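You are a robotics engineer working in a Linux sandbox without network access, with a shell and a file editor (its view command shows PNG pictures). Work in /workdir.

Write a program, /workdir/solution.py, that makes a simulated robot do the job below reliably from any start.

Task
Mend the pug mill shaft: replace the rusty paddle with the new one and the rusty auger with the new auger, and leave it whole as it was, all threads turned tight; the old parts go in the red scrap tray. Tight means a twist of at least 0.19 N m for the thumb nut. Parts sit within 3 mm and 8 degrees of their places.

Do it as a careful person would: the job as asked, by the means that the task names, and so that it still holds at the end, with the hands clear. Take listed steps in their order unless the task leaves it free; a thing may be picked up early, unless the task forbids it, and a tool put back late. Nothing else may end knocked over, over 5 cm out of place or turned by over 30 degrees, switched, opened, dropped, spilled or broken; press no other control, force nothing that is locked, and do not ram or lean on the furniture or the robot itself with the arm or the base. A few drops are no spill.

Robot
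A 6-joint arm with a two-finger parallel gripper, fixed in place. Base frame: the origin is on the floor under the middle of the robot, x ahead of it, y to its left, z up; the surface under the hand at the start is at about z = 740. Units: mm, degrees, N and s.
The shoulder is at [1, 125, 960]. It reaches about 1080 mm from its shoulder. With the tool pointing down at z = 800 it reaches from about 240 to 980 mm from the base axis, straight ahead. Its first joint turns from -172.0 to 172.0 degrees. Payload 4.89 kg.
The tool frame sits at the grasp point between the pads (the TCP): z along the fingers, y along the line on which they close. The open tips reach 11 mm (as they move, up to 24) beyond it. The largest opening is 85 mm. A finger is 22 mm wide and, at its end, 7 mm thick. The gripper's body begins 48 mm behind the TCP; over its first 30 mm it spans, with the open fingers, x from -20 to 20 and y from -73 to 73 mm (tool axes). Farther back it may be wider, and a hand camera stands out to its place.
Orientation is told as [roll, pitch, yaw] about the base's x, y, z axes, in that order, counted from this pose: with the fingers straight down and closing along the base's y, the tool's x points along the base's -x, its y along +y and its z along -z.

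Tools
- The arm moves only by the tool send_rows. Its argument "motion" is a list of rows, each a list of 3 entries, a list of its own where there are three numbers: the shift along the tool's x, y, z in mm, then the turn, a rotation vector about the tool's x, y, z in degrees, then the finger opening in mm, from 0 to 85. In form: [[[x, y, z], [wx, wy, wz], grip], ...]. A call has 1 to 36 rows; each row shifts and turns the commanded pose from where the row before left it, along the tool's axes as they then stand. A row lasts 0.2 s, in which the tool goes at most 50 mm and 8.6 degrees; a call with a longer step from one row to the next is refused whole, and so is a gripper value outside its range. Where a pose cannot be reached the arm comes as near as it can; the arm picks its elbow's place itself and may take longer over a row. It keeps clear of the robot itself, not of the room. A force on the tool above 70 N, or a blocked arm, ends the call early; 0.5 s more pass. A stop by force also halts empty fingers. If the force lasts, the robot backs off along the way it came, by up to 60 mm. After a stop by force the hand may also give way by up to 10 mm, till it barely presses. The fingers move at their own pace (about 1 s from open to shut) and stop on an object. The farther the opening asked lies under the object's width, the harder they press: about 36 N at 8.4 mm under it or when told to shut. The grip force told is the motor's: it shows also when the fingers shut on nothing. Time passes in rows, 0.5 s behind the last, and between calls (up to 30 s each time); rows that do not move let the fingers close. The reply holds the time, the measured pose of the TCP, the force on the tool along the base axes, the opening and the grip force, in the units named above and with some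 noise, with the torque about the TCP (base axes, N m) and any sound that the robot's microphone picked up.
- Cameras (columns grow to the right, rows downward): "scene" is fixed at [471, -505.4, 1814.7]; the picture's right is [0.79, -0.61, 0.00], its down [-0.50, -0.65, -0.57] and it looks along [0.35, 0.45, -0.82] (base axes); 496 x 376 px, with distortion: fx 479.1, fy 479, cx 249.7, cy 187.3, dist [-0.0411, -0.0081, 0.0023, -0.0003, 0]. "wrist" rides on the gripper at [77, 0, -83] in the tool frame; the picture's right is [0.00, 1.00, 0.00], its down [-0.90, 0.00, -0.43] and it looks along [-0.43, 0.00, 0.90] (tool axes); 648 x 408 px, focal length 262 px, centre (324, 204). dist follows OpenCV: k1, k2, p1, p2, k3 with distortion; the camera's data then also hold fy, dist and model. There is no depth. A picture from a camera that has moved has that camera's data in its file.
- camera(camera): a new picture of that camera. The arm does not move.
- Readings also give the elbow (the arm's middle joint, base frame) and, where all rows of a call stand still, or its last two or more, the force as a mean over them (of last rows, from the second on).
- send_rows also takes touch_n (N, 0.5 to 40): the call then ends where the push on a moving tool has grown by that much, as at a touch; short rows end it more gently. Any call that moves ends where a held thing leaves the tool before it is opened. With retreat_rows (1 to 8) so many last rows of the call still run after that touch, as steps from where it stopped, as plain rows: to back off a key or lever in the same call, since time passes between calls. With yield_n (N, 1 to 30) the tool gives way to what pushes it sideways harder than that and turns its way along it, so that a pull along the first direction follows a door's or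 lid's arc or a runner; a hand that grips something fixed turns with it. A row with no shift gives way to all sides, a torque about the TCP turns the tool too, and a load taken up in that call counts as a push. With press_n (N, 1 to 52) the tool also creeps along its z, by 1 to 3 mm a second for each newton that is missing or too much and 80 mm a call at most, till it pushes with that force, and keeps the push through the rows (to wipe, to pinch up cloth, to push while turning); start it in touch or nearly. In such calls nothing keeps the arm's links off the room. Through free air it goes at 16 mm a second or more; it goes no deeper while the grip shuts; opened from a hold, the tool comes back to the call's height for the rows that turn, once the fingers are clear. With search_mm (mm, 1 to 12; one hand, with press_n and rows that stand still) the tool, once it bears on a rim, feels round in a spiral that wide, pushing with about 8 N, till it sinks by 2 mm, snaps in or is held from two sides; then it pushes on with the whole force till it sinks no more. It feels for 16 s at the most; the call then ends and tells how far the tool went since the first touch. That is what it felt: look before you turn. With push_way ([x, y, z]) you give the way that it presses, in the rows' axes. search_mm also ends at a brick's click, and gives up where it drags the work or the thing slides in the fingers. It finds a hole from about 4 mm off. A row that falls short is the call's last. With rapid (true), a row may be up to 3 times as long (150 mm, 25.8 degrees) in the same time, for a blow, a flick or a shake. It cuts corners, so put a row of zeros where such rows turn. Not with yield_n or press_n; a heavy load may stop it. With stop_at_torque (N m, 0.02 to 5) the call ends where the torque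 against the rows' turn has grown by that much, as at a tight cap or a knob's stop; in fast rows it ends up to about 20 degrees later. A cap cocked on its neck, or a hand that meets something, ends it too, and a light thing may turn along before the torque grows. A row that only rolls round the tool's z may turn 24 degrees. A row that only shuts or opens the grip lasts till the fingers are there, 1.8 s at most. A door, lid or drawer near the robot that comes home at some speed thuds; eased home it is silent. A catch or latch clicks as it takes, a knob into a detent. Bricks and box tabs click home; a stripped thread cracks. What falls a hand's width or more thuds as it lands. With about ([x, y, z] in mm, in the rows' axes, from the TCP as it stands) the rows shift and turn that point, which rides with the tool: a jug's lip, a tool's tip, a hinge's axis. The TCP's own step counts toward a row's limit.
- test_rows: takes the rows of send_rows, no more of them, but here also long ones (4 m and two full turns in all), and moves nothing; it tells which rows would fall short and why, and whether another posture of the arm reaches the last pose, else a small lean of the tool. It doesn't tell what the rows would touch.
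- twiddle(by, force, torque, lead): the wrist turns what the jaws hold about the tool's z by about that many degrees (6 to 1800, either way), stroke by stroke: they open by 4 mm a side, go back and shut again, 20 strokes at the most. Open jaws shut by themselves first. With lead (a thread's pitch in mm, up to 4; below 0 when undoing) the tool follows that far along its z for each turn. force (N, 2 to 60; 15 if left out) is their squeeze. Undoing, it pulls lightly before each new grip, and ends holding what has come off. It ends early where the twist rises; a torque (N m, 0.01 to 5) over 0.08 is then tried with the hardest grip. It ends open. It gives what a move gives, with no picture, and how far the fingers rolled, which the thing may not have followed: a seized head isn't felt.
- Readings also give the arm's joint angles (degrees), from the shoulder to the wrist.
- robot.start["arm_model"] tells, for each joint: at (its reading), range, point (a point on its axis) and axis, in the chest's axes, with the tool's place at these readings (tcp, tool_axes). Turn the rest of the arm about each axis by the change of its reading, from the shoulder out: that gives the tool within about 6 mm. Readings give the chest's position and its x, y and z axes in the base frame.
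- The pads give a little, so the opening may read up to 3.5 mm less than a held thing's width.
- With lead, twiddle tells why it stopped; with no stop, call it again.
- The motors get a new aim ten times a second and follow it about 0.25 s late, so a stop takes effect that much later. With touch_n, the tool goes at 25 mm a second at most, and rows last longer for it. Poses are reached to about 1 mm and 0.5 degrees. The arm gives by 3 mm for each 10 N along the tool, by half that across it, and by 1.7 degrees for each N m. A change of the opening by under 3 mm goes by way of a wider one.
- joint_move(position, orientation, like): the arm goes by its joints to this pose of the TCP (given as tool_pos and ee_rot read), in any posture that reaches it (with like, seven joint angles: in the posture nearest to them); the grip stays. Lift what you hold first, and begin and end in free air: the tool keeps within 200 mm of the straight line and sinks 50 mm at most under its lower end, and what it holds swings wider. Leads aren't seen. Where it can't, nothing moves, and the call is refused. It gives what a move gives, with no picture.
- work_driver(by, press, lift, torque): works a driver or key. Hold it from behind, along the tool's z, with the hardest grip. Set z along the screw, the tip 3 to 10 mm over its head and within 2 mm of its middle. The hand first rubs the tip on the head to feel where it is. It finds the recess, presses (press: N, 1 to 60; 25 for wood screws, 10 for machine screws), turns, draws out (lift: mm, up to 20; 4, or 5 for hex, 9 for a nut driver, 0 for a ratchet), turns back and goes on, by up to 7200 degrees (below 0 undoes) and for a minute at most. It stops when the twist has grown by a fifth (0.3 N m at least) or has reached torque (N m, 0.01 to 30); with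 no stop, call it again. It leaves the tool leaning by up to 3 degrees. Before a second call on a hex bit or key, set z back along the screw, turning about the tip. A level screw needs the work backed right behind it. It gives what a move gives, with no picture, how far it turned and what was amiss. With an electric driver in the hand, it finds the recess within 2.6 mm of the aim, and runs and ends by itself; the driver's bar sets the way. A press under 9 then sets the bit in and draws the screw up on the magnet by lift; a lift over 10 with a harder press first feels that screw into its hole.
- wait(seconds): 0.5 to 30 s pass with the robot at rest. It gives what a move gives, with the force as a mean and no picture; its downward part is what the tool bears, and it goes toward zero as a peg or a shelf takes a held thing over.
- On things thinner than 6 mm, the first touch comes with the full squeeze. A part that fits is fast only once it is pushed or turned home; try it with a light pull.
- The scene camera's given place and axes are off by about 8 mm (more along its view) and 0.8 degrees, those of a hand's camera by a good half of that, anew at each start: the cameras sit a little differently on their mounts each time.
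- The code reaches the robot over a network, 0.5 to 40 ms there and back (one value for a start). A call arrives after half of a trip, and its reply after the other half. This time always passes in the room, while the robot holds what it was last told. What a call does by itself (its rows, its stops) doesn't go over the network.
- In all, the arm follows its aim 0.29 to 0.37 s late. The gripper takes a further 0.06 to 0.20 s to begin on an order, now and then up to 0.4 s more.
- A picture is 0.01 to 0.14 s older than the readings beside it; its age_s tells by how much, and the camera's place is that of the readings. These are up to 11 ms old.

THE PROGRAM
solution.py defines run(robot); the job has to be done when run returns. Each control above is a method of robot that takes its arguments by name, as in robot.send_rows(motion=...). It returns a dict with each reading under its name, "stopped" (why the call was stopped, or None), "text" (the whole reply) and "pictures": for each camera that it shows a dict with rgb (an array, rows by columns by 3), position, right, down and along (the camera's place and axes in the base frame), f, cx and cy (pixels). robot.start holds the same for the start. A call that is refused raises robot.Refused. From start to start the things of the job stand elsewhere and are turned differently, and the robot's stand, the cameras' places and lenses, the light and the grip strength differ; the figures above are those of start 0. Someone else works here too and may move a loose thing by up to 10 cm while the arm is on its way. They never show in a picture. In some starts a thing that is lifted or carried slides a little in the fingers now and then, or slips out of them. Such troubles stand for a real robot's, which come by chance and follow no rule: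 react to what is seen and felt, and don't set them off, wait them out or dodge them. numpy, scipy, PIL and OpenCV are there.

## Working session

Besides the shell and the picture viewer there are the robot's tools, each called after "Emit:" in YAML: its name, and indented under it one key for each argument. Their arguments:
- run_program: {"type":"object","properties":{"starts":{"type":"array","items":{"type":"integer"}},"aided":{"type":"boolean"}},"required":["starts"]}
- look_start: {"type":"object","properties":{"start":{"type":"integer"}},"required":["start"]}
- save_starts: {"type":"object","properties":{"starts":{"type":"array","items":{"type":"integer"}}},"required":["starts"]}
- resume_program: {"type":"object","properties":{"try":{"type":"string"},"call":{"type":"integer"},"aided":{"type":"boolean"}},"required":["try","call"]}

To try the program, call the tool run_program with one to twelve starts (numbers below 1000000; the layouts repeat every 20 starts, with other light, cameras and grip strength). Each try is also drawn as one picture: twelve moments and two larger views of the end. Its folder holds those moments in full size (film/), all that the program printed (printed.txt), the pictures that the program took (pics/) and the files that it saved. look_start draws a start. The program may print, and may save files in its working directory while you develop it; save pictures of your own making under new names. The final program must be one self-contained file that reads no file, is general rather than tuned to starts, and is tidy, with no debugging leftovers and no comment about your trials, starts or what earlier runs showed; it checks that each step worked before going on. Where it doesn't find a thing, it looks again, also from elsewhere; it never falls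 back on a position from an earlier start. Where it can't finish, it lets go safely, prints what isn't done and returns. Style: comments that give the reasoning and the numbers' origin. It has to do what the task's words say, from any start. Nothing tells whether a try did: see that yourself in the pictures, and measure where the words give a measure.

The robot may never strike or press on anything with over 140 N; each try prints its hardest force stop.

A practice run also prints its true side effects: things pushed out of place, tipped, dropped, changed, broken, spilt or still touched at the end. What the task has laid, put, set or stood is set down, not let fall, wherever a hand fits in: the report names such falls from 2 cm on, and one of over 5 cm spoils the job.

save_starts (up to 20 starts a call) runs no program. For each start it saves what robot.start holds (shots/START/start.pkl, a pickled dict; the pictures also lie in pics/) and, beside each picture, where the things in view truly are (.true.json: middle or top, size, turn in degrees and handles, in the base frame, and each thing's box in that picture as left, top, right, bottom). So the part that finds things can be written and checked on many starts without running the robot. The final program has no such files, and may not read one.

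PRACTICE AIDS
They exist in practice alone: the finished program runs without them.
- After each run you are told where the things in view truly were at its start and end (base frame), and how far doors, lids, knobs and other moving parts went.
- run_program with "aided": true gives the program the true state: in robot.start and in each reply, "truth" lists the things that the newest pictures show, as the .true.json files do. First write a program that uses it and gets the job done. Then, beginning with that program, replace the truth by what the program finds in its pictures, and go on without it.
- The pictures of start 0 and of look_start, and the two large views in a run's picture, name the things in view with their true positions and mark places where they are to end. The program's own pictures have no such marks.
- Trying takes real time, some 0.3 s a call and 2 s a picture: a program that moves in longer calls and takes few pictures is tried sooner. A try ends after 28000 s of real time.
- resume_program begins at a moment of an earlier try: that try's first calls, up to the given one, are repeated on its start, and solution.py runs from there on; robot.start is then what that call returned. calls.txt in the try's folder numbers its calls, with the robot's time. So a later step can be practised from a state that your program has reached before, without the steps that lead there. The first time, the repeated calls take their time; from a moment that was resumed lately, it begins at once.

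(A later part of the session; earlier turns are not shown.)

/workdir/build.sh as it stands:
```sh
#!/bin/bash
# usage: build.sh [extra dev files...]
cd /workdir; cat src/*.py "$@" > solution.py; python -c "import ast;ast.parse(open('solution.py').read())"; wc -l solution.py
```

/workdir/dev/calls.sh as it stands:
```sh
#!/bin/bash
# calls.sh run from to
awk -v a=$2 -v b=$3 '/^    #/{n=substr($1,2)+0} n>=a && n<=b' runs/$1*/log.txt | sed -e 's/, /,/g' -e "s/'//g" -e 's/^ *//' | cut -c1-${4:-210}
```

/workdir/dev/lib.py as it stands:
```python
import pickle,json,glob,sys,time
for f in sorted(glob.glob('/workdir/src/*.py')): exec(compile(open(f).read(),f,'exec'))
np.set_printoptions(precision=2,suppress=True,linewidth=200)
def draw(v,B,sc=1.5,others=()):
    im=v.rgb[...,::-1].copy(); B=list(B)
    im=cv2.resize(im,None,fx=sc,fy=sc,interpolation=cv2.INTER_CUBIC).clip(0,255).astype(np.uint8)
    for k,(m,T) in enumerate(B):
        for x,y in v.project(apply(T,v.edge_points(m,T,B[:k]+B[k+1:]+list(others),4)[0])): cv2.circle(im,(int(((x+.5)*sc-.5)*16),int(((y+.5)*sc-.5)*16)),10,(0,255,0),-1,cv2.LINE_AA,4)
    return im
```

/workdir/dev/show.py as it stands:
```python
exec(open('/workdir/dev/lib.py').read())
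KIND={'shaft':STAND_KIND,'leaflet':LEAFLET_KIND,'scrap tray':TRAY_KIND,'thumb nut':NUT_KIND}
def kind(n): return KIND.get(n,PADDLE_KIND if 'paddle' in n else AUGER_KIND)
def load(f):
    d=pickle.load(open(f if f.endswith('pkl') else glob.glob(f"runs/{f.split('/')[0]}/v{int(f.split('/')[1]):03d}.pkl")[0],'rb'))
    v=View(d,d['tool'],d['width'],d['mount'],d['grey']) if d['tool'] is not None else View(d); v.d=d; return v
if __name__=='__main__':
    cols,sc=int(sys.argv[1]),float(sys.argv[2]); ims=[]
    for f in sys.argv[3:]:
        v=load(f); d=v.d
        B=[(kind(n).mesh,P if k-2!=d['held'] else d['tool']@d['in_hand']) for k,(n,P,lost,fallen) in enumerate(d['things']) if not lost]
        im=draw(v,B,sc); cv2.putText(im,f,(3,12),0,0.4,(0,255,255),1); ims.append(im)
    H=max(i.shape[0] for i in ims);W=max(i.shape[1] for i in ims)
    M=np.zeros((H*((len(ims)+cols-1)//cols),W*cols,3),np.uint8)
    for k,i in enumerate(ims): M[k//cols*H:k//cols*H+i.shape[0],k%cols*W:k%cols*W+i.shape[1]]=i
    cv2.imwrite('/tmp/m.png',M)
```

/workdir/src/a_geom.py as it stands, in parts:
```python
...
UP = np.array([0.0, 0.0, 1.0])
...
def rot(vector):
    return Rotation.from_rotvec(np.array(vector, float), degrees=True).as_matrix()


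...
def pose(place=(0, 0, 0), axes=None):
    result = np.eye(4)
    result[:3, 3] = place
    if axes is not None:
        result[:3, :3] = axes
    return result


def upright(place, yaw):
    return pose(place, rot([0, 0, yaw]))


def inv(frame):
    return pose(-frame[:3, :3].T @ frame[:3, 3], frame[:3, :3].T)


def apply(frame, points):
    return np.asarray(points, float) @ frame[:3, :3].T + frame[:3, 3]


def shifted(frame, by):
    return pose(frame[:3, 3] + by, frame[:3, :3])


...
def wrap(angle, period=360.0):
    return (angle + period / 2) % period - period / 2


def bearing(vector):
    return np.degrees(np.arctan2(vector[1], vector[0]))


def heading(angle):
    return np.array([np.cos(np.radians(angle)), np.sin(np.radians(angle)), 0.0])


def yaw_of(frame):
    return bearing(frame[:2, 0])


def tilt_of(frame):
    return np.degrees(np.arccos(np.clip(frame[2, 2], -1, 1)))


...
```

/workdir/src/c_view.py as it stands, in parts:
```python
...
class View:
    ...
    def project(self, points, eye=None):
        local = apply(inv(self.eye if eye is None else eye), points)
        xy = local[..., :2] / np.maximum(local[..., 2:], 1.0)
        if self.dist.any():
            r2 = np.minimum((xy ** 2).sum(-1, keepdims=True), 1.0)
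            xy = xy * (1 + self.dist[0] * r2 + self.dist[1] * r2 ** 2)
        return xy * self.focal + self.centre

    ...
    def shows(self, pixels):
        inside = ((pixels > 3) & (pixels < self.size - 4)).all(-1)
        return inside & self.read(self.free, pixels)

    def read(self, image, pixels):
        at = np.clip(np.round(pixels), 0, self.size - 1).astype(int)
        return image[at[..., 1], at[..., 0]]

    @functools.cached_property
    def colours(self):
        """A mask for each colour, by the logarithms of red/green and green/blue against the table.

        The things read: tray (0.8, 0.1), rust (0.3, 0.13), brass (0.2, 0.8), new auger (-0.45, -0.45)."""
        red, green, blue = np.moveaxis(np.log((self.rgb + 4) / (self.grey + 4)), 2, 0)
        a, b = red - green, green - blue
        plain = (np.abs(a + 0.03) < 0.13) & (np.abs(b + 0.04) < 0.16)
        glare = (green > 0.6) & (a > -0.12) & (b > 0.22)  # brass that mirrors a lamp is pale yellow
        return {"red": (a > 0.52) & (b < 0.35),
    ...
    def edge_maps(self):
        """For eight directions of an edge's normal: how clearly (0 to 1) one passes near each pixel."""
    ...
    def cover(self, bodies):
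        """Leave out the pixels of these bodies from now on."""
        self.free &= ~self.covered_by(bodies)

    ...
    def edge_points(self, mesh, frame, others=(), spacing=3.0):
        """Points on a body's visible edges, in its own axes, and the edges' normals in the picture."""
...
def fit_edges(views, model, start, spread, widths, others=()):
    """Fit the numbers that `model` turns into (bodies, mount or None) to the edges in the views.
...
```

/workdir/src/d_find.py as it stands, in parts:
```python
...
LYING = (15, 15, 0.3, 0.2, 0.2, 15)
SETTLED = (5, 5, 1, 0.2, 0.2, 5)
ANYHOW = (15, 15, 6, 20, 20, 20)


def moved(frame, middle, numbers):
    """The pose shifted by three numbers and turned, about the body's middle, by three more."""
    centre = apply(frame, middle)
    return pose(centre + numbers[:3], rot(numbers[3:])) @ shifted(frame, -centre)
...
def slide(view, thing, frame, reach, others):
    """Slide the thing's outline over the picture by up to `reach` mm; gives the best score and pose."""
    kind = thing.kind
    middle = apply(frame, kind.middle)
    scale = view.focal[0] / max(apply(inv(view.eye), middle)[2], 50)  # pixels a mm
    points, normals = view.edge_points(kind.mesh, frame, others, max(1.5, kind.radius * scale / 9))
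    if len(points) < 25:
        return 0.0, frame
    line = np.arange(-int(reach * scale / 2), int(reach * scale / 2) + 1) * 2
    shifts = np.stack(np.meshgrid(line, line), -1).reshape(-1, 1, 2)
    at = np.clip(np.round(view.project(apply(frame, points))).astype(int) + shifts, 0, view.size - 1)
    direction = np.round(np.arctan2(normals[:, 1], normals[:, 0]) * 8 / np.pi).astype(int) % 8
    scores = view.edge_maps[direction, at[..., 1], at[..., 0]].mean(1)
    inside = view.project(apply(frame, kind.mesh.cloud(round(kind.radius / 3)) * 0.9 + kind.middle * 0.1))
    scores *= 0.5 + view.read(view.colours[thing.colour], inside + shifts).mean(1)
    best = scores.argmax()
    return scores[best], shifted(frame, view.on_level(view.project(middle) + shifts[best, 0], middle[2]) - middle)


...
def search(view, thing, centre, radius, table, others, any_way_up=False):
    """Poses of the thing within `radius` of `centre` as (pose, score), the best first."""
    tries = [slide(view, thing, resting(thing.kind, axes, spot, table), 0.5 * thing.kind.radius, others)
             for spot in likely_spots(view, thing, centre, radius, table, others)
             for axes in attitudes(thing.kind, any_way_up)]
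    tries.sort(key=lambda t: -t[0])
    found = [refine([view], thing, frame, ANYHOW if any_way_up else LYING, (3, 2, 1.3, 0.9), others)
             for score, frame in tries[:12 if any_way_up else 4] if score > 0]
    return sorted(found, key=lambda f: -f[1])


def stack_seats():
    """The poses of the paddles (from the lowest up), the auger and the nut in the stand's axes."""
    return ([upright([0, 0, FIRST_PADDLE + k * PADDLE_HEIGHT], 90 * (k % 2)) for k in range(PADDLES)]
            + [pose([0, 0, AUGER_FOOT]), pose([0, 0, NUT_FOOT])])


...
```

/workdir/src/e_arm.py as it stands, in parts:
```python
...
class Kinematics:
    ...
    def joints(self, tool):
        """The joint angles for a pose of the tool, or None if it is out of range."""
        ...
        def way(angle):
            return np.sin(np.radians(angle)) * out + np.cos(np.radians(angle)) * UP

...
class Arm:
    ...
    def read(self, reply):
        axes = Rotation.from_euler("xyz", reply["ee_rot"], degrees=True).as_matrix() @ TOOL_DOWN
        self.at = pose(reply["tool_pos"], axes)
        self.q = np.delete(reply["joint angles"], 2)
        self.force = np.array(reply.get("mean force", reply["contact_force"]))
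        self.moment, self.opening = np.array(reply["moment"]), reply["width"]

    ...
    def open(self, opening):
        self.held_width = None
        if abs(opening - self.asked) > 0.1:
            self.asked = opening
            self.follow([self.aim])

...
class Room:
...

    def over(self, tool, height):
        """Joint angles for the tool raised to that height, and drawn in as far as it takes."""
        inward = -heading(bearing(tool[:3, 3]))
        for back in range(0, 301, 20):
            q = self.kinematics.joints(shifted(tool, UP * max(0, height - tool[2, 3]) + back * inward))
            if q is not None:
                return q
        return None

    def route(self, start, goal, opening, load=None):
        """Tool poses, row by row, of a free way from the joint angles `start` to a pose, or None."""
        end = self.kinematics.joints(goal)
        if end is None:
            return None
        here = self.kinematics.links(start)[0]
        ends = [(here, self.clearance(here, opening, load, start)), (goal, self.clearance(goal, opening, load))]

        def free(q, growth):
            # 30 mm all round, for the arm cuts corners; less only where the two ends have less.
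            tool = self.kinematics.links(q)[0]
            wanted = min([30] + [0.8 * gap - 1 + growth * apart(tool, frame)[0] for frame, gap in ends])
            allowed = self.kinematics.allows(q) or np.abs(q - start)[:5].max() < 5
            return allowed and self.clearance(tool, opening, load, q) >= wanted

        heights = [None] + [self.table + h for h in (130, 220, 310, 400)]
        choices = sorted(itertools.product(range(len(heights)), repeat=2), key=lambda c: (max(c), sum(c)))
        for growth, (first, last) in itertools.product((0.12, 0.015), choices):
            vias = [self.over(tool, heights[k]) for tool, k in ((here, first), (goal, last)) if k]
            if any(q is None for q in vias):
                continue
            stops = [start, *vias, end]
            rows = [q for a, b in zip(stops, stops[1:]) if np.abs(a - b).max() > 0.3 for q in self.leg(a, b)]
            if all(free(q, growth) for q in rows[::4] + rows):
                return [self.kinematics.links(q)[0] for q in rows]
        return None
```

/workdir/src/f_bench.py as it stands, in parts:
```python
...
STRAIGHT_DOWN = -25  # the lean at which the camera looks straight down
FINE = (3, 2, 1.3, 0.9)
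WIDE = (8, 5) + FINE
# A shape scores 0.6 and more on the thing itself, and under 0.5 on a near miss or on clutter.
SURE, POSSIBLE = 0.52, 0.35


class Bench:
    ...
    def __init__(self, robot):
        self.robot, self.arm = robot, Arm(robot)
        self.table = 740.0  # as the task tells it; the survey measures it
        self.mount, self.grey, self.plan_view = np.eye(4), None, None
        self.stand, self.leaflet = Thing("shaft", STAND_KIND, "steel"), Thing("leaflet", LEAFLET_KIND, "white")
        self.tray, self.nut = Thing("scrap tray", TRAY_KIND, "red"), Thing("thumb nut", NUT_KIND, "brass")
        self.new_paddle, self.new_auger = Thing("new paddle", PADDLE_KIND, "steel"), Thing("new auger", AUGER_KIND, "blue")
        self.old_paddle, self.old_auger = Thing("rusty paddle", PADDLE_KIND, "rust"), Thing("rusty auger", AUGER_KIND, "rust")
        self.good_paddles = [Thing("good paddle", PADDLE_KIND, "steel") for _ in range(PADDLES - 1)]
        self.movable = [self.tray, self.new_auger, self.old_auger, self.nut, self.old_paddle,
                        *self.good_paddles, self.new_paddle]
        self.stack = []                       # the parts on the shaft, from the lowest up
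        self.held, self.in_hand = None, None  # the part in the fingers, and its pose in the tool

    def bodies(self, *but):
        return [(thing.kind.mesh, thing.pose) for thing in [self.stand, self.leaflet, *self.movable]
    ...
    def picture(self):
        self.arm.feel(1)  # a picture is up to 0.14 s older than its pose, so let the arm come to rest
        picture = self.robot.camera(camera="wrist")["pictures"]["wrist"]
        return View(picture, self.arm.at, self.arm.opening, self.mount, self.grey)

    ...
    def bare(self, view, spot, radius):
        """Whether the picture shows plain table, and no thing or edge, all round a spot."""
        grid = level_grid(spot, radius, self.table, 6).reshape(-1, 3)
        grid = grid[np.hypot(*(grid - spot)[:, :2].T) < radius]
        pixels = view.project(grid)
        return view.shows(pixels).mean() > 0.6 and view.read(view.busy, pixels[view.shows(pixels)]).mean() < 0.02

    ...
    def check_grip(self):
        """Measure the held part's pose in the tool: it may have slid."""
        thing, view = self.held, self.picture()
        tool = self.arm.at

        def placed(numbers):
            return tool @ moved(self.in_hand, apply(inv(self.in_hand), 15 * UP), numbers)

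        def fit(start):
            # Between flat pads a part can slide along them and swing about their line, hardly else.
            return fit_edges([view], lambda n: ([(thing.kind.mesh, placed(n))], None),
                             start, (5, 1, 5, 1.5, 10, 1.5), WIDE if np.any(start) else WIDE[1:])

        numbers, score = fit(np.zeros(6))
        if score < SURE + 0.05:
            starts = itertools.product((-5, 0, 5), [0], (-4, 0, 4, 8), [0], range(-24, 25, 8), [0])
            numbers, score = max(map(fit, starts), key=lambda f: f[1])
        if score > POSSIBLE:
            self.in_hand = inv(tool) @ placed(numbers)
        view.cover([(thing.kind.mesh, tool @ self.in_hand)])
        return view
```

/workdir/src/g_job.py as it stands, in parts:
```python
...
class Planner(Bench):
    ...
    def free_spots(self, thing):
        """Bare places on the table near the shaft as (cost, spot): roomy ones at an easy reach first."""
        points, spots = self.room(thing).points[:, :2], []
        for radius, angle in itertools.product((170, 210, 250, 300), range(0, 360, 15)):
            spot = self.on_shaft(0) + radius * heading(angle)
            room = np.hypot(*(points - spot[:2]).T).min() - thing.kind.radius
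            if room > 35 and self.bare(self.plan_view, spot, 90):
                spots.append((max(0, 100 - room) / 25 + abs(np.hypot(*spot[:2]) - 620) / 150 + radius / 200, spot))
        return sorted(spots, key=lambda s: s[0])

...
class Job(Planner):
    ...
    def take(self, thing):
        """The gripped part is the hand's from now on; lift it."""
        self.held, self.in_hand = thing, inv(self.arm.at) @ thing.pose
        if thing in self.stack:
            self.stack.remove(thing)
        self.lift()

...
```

View /workdir/shots/16/pics/000_scene.png

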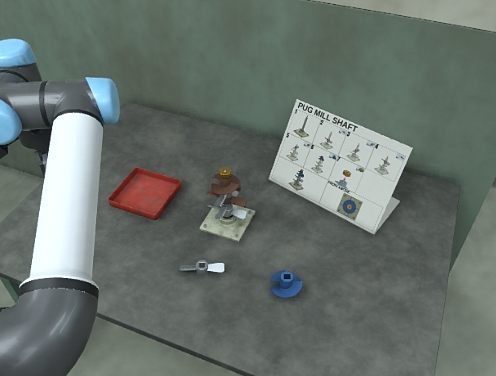

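```bash
cd /workdir; python - <<'EOF'
p='src/e_arm.py'; s=open(p).read()
a=s.index('    def over(self'); b=s.index('    def route(self')
s=s[:a]+'''    def over(self, tool, height):
        """Joint angles for the tool raised to that height, and drawn in or swung ahead as far as it takes."""
        outward = bearing(tool[:3, 3])
        for swing, back in sorted(itertools.product(range(0, 25, 6), range(0, 301, 20)), key=lambda w: 10 * w[0] + w[1]):
            raised = shifted(tool, UP * max(0, height - tool[2, 3]) - back * heading(outward))
            q = self.kinematics.joints(upright((0, 0, 0), -np.sign(outward) * swing) @ raised)
            if q is not None:
                return q
        return None

'''+s[b:]
open(p,'w').write(s)

p='src/g_job.py'; s=open(p).read()
s=s.replace("itertools.product((170, 210, 250, 300), range(0, 360, 15))","itertools.product(range(150, 351, 40), range(0, 360, 10))")
s=s.replace('''            if room > 35 and self.bare(self.plan_view, spot, 90):
                spots.append((max(0, 100 - room) / 25 + abs(np.hypot(*spot[:2]) - 620) / 150 + radius / 200, spot))
''','''            if room > 30 and self.bare(self.plan_view, spot, 90):
                awkward = abs(np.hypot(*spot[:2]) - 620) / 150 + max(0, abs(bearing(spot)) - 70) / 10
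                spots.append((max(0, 100 - room) / 25 + awkward + radius / 200, spot))
''')
open(p,'w').write(s)

p='src/d_find.py'; s=open(p).read()
a=s.index('def stack_seats')
s=s[:a]+'''def fit_in_hand(view, kind, in_hand):
    """The pose in the tool of a held part that may have slid from `in_hand`, and its score.

    Between flat pads a hub can slide along its axis and across it, swing about the pads' line
    and spin about its own axis; it can hardly move in any other way."""
    along = in_hand[:3, 2] * [1, 0, 1] if abs(in_hand[1, 2]) < 0.7 else UP
    along = along / np.linalg.norm(along)
    basis = pose(15 * UP, np.array([np.cross([0, 1, 0], along), [0, 1, 0], along]).T)

    def placed(numbers):
        return view.tool @ basis @ pose(numbers[:3], rot(numbers[3:])) @ inv(basis) @ in_hand

    def fit(start):
        return fit_edges([view], lambda n: ([(kind.mesh, placed(n))], None), start, (3, 1, 5, 1.5, 6, 5), WIDE[1:])

    numbers, score = fit(np.zeros(6))
    if score < SURE + 0.1:
        points, normals = view.edge_points(kind.mesh, view.tool @ in_hand)
        starts = list(itertools.product((-3, 0, 3), [0], np.arange(-18, 18.1, 1.5), [0], range(-24, 25, 4), range(-9, 10, 3)))
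        pixels = view.project(np.array([apply(placed(start), points) for start in starts]))
        best = np.argsort(-view.edge_strength(pixels, normals).mean(1))[:16]
        numbers, score = max([(numbers, score + 0.02)] + [fit(starts[k]) for k in best], key=lambda f: f[1])
    return inv(view.tool) @ placed(numbers), score


'''+s[a:]
s=s.replace('''    at = np.clip(np.round(view.project(apply(frame, points))).astype(int) + shifts, 0, view.size - 1)
    direction = np.round(np.arctan2(normals[:, 1], normals[:, 0]) * 8 / np.pi).astype(int) % 8
    scores = view.edge_maps[direction, at[..., 1], at[..., 0]].mean(1)
''','''    scores = view.edge_strength(view.project(apply(frame, points)) + shifts, normals).mean(1)
''')
s=s.replace('''ANYHOW = (15, 15, 6, 20, 20, 20)
''','''ANYHOW = (15, 15, 6, 20, 20, 20)
FINE = (3, 2, 1.3, 0.9)
WIDE = (8, 5) + FINE
# A shape scores 0.6 and more on the thing itself, and under 0.5 on a near miss or on clutter.
SURE, POSSIBLE = 0.52, 0.35
''')
s=s.replace("ANYHOW if any_way_up else LYING, (3, 2, 1.3, 0.9), others)","ANYHOW if any_way_up else LYING, FINE, others)")
open(p,'w').write(s)

p='src/c_view.py'; s=open(p).read()
s=s.replace('''    @functools.cached_property
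    def busy(self):''','''    def edge_strength(self, pixels, normals):
        at = np.clip(np.round(pixels), 0, self.size - 1).astype(int)
        direction = np.round(np.arctan2(normals[:, 1], normals[:, 0]) * 8 / np.pi).astype(int) % 8
        return self.edge_maps[direction, at[..., 1], at[..., 0]]

    @functools.cached_property
    def busy(self):''')
open(p,'w').write(s)

p='src/f_bench.py'; s=open(p).read()
s=s.replace('''FINE = (3, 2, 1.3, 0.9)
WIDE = (8, 5) + FINE
# A shape scores 0.6 and more on the thing itself, and under 0.5 on a near miss or on clutter.
SURE, POSSIBLE = 0.52, 0.35
''','')
a=s.index('        thing, view = self.held, self.picture()')
s=s[:a]+'''        thing, view = self.held, self.picture()
        in_hand, score = fit_in_hand(view, thing.kind, self.in_hand)
        if score > POSSIBLE:
            self.in_hand = in_hand
        view.cover([(thing.kind.mesh, view.tool @ self.in_hand)])
        return view
'''
open(p,'w').write(s)
EOF
cat > dev/t8.py <<'EOF'
# in-hand fit on recorded pictures
exec(open('/workdir/dev/show.py').read().split("if __name__")[0])
NAMES={'new paddle':'paddle','good paddle':'paddle','new auger':'auger','scrap tray':'red scrap tray'}
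for pat in sys.argv[1:]:
  for f in sorted(glob.glob(f'runs/{pat}/v*.pkl')):
    d=pickle.load(open(f,'rb'))
    if d['held'] is None: continue
    v=load(f); n=d['things'][d['held']+2][0]; K=kind(n); t0=time.time()
    H,sc=fit_in_hand(v,K,d['in_hand']); P=v.tool@H; m=apply(P,K.middle*[0,0,1]); P0=v.tool@d['in_hand']
    c=[t for t in d['truth'] if t['name']==NAMES.get(n,n)]
    if not c: print(f,'no truth'); continue
    t=min(c,key=lambda t:np.linalg.norm(m-t['centre'])); e=m-t['centre']; e0=apply(P0,K.middle*[0,0,1])-t['centre']
    ey=wrap(yaw_of(P)-t['yaw'],K.period or 1e-3)
    if np.linalg.norm(e)>2 or np.linalg.norm(e0)>3.5 or sc<.55 or abs(ey)>1.5:
        print(f[5:-4],n,f'{sc:.2f} before',e0.round(1),f"{wrap(yaw_of(P0)-t['yaw'],K.period or 1e-3):.1f}",'after',e.round(1),'tool',(e@v.tool[:3,:3]).round(1),f'yaw {ey:.1f} tilt {tilt_of(P):.1f}/{t["tilt"]} {time.time()-t0:.1f}s')
EOF
python dev/t8.py '008*' '009*'
```

```text
009_start0/v117 new paddle 0.71 before [ 0.1 -2.3  6.2] 5.9 after [-0.6  0.1  1. ] tool [-0.8  0.6 -0.7] yaw -0.2 tilt 0.3/0 0.5s
009_start0/v123 new paddle 0.57 before [  0.2 -13.8   3.3] 5.2 after [ -1. -11.  13.] tool [ -1.6   1.3 -17. ] yaw 0.2 tilt 2.1/2 0.4s
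009_start0/v152 new paddle 0.70 before [-0.4 -3.5  1.4] 3.9 after [-0. -1.  1.] tool [-0.1  0.1 -1.4] yaw 0.0 tilt 0.6/1 0.4s
009_start0/v162 new paddle 0.55 before [13.8  0.3  4.2] 3.3 after [13.1 -0.5  4.1] tool [  6.1   1.5 -12.2] yaw 4.3 tilt 10.7/4 0.4s
009_start2/v074 rusty auger 0.75 before [ 0.6 -0.7 13.4] -0.1 after [-0.  -1.2  0.9] tool [ 1.2  0.  -0.9] yaw -0.4 tilt 0.5/1 0.0s
009_start4/v099 rusty paddle 0.67 before [-0.5 -0.9  3.9] 2.9 after [-0.5 -0.3 -0.2] tool [ 0.5  0.3 -0.2] yaw 0.7 tilt 0.8/0 0.0s
009_start4/v187 new auger 0.82 before [0.5 0.3 6. ] -3.1 after [-0.1  0.2  0.2] tool [-0.2  0.1 -0.2] yaw -0.2 tilt 0.5/0 0.0s
009_start7/v211 new auger 0.77 before [0.3 0.2 3.7] -0.3 after [0.2 0.5 0.9] tool [-0.2  0.5 -0.9] yaw 0.1 tilt 0.8/0 0.0s
```

```bash
cd /workdir; python dev/show.py 2 1.0 009_start0/117 009_start0/123 009_start0/152 009_start0/162; dev/calls.sh 009_start0 113 124 170; dev/calls.sh 009_start0 152 163 170
```

```text
#113 t253.8 rows1  [675.7,-95.1,767.8] [-0.1,-42.0,-28.3] F [0.04,0.44,-0.01] M [0.02,0.02,-0.03] w 36.0 36.5 q6 7.2  
[254s #113] lift
#114 t256.4 rows10 {touch_n: 20} [676.2,-95.2,812.9] [-0.2,-41.9,-28.3] F [-0.8,0.4,-2.3] M [0.02,0.01,0.0] w 36.0 35.3 q6 7.3  
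[256s #114] choose new paddle  seat_goals
-> choose cpu 0.0 grip lean 42 goal [799.6  99.7 836.4] yaw -90 tilt 0
#115 t263.3 rows30  [799.8,91.5,1006.3] [-0.2,-42.0,90.3] F [0.3,-0.4,-2.7] M [-0.03,-0.02,0.01] w 35.7 35.7 q6 -111.1  
#116 t264.2 rows1  [799.8,91.4,1006.3] [-0.2,-42.0,90.3] F [0.01,0.02,-2.77] M [-0.01,-0.02,0.01] w 35.7 35.8 q6 -111.1  
#117 picture wrist
-> check_grip slid [ 9.2  0.6 -6.7] [1.1 3.5 2. ] new paddle: [799.5  88.3 992. ] yaw -92.2 tilt 3.5  ERR [ -0.5 -13.7   5. ] yaw 3.8 truetilt 0
[264s #117] slide_home 
#118 t266.8 rows3 {touch_n: 6} [799.3,101.2,999.2] [-1.0,-45.5,92.8] F [1.1,-1.3,-0.5] M [-0.07,-0.01,0.0] w 35.7 35.7 q6 -114.9  
#119 t267.6 rows1  [800.1,101.8,999.3] [-1.0,-45.4,93.3] F [-0.7,0.2,0.4] M [-0.11,0.03,-0.02] w 35.7 35.9 q6 -115.3  
#120 t268.7 rows5 {touch_n: 6} [799.9,102.1,997.7] [-1.0,-45.5,93.3] F [0.4,0.3,-2.6] M [-0.01,0.0,0.01] w 35.7 35.6 q6 -115.3 stopped in row 3: the force on the tool cha
-> slide_home cpu 0.0 False off [  0.3   0.2 132.9]
[269s #120] lift
#121 t270.0 rows3 {touch_n: 20} [800.4,103.5,1010.9] [-1.0,-45.5,93.3] F [0.2,0.0,-2.7] M [-0.02,0.01,-0.01] w 35.7 36.1 q6 -115.2  
[270s #121] choose new paddle  seat_goals
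-> choose cpu 0.0 grip lean 46 goal [799.6  99.7 836.4] yaw -90 tilt 0
#122 t270.8 rows1  [800.3,103.4,1010.7] [-1.0,-45.5,93.3] F [0.31,0.14,-2.47] M [-0.05,0.0,-0.02] w 35.7 36.4 q6 -115.2  
#123 picture wrist
-> check_grip slid [-5.4  0.5  9.5] [0.2 3.7 1.8] new paddle: [799.  111.4 994.3] yaw -91.2 tilt 3.8  ERR [-1.  -3.6  1.3] yaw 3.8 truetilt 2
[271s #123] slide_home 
#124 t273.5 rows3 {touch_n: 6} [801.3,91.2,1001.2] [-2.2,-49.3,95.3] F [-0.2,0.4,-3.0] M [-0.03,-0.05,0.01] w 35.7 36.1 q6 -120.6  
#152 picture wrist
-> check_grip slid [ 5.8  0.1 -8.4] [ 0.8  6.2 -0.2] new paddle: [801.2  89.8 995.7] yaw -90.8 tilt 6.5  ERR [  0.2 -14.2   2.7] yaw 3.2 truetilt 1
[305s #152] slide_home 
#153 t307.5 rows3 {touch_n: 6} [802.0,100.0,999.3] [-2.1,-55.2,95.7] F [-1.0,-0.4,-2.2] M [-0.03,0.02,0.01] w 35.7 35.7 q6 -125.0  
#154 t308.3 rows1  [800.1,99.1,998.8] [-2.2,-54.9,95.8] F [-1.2,-0.5,-3.0] M [-0.02,0.0,0.01] w 35.7 35.8 q6 -125.0  
#155 t309.2 rows1  [800.3,100.7,999.0] [-1.5,-55.2,95.8] F [0.0,-0.2,-2.3] M [-0.04,-0.01,-0.04] w 35.7 35.6 q6 -125.6  
#156 t310.1 rows1  [800.4,99.7,999.6] [-2.2,-55.5,95.8] F [0.1,0.6,-2.1] M [-0.05,-0.03,-0.01] w 35.7 35.5 q6 -125.5  
#157 t311.1 rows5 {touch_n: 6} [800.6,100.0,997.9] [-2.1,-55.5,95.8] F [0.4,0.3,-3.3] M [-0.03,0.0,-0.04] w 35.7 35.7 q6 -125.5 stopped in row 3: the force on the tool ch
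-> slide_home cpu 0.0 False off [  0.1   0.3 132.9]
[311s #157] lift
#158 t312.4 rows3 {touch_n: 20} [801.1,99.6,1009.5] [-2.2,-55.5,95.8] F [0.1,0.2,-3.0] M [-0.03,0.01,-0.01] w 35.7 36.2 q6 -125.5  
!!! [312s #158] SETBACK the new paddle doesnt go on the shaft
[312s #158] set_down righting_places
[312s #158] choose new paddle  goals
-> choose cpu 0.0 grip lean 55 goal [542.2 -50.1 746.1] yaw -0 tilt 10
#159 t320.4 rows36  [618.5,13.4,900.7] [-34.2,20.0,-92.4] F [0.2,-0.6,-2.2] M [-0.04,-0.05,0.0] w 35.7 35.9 q6 67.2  
#160 t325.7 rows23  [537.3,-49.9,819.7] [-1.7,-45.6,-174.0] F [0.8,0.3,-1.9] M [-0.01,-0.05,0.0] w 35.7 35.7 q6 164.8  
#161 t326.6 rows1  [537.2,-50.0,819.6] [-1.7,-45.6,-174.0] F [0.11,-0.06,-2.84] M [-0.01,0.01,0.03] w 35.7 35.5 q6 164.8  
#162 picture wrist
-> check_grip slid [-7.8 -0.5 11.4] [-0.  -3.3 -0.4] new paddle: [526.  -51.2 802. ] yaw 0.7 tilt 6.4  ERR [-0.  -0.2  1. ] yaw 3.7 truetilt 4
#163 t330.2 rows8 {touch_n: 5} [549.6,-50.6,783.6] [-1.5,-42.2,-174.6] F [0.4,0.2,-3.0] M [0.01,-0.04,0.02] w 35.7 35.7 q6 164.3  
```

View /tmp/m.png

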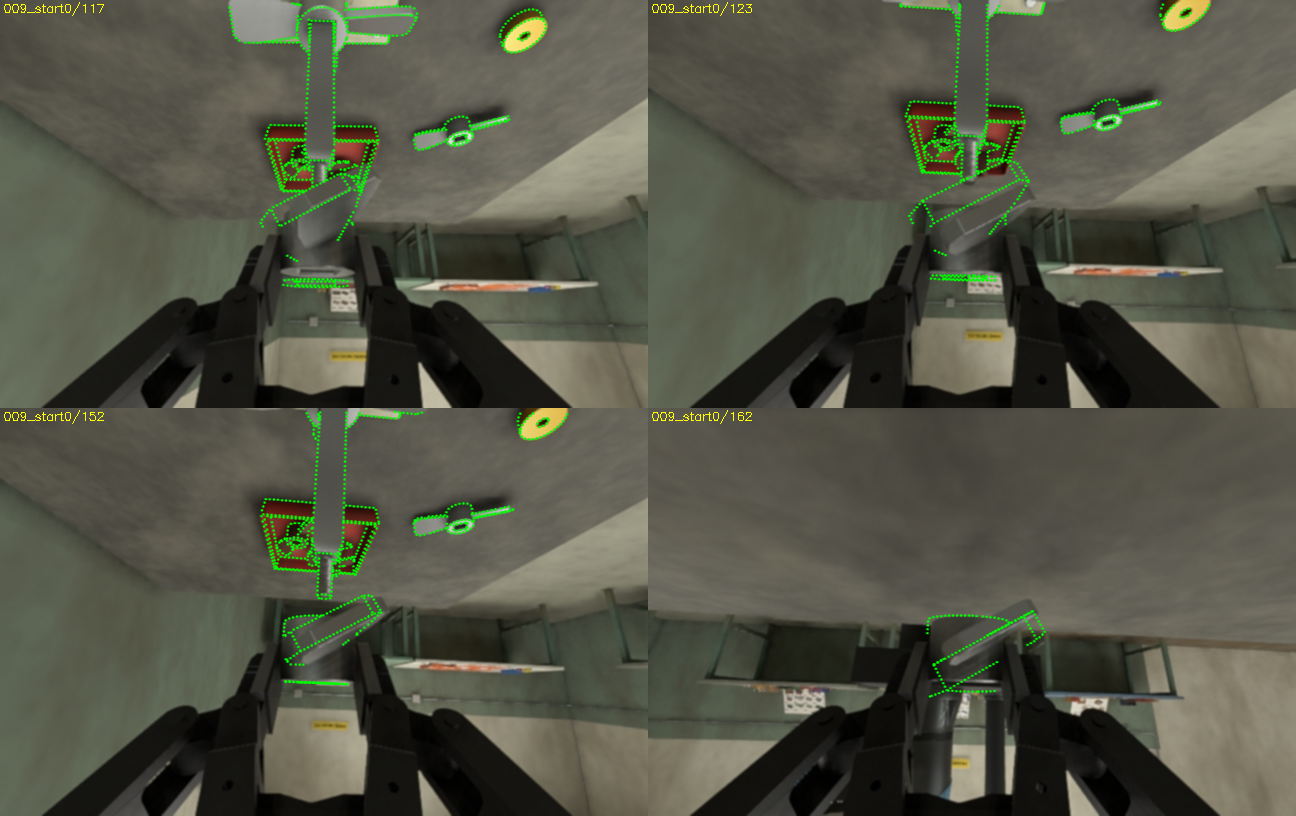

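```bash
cd /workdir; python - <<'EOF'
p='src/f_bench.py'; s=open(p).read()
s=s.replace('''        in_hand, score = fit_in_hand(view, thing.kind, self.in_hand)
''','''        in_hand, score = max((fit_in_hand(view, thing.kind, guess) for guess in (self.as_gripped, self.in_hand)),
                             key=lambda fit: fit[1])
''')
s=s.replace('''        self.stack = []                       # the parts on the shaft, from the lowest up
        self.held, self.in_hand = None, None  # the part in the fingers, and its pose in the tool
''','''        self.stack = []                        # the parts on the shaft, from the lowest up
        self.held = None                       # the part in the fingers
        self.in_hand = self.as_gripped = None  # its pose in the tool: as last seen, and at first
''')
open(p,'w').write(s)
p='src/g_job.py'; s=open(p).read()
s=s.replace('''        self.held, self.in_hand = thing, inv(self.arm.at) @ thing.pose
''','''        self.held = thing
        self.in_hand = self.as_gripped = inv(self.arm.at) @ thing.pose
''')
open(p,'w').write(s)
EOF
python dev/t7.py 8 16 | sed -e 's/^\([0-9]* [0-9]*\) .* thumb nut>tab/\1 nut/'; ./build.sh dev/wrap.py
```

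```text
8 438 nut l0 c1.1/0.0 | rusty aug>tra l0 c0.3/0.0 | good padd>tab l42 c1.1/0.0 | rusty pad>tra l42 c1.1/3.9 | new paddl>sha l42 c0.0/2.5 | good padd>sha l42 c0.0/2.5 | new auger>sha l30 c0.0/0.4 | thumb nut>sha l0 c0.0/2.4
16 497 nut l0 c1.0/0.0 | rusty aug>tra l0 c0.3/0.0 | good padd>tab l42 c1.1/1.4 | rusty pad>tra l42 c1.1/4.3 | new paddl>sha l42 c0.0/2.5 | good padd>sha l42 c1.4/2.5 | new auger>sha l0 c0.0/0.4 | thumb nut>sha l0 c0.0/2.4
1696 solution.py
```

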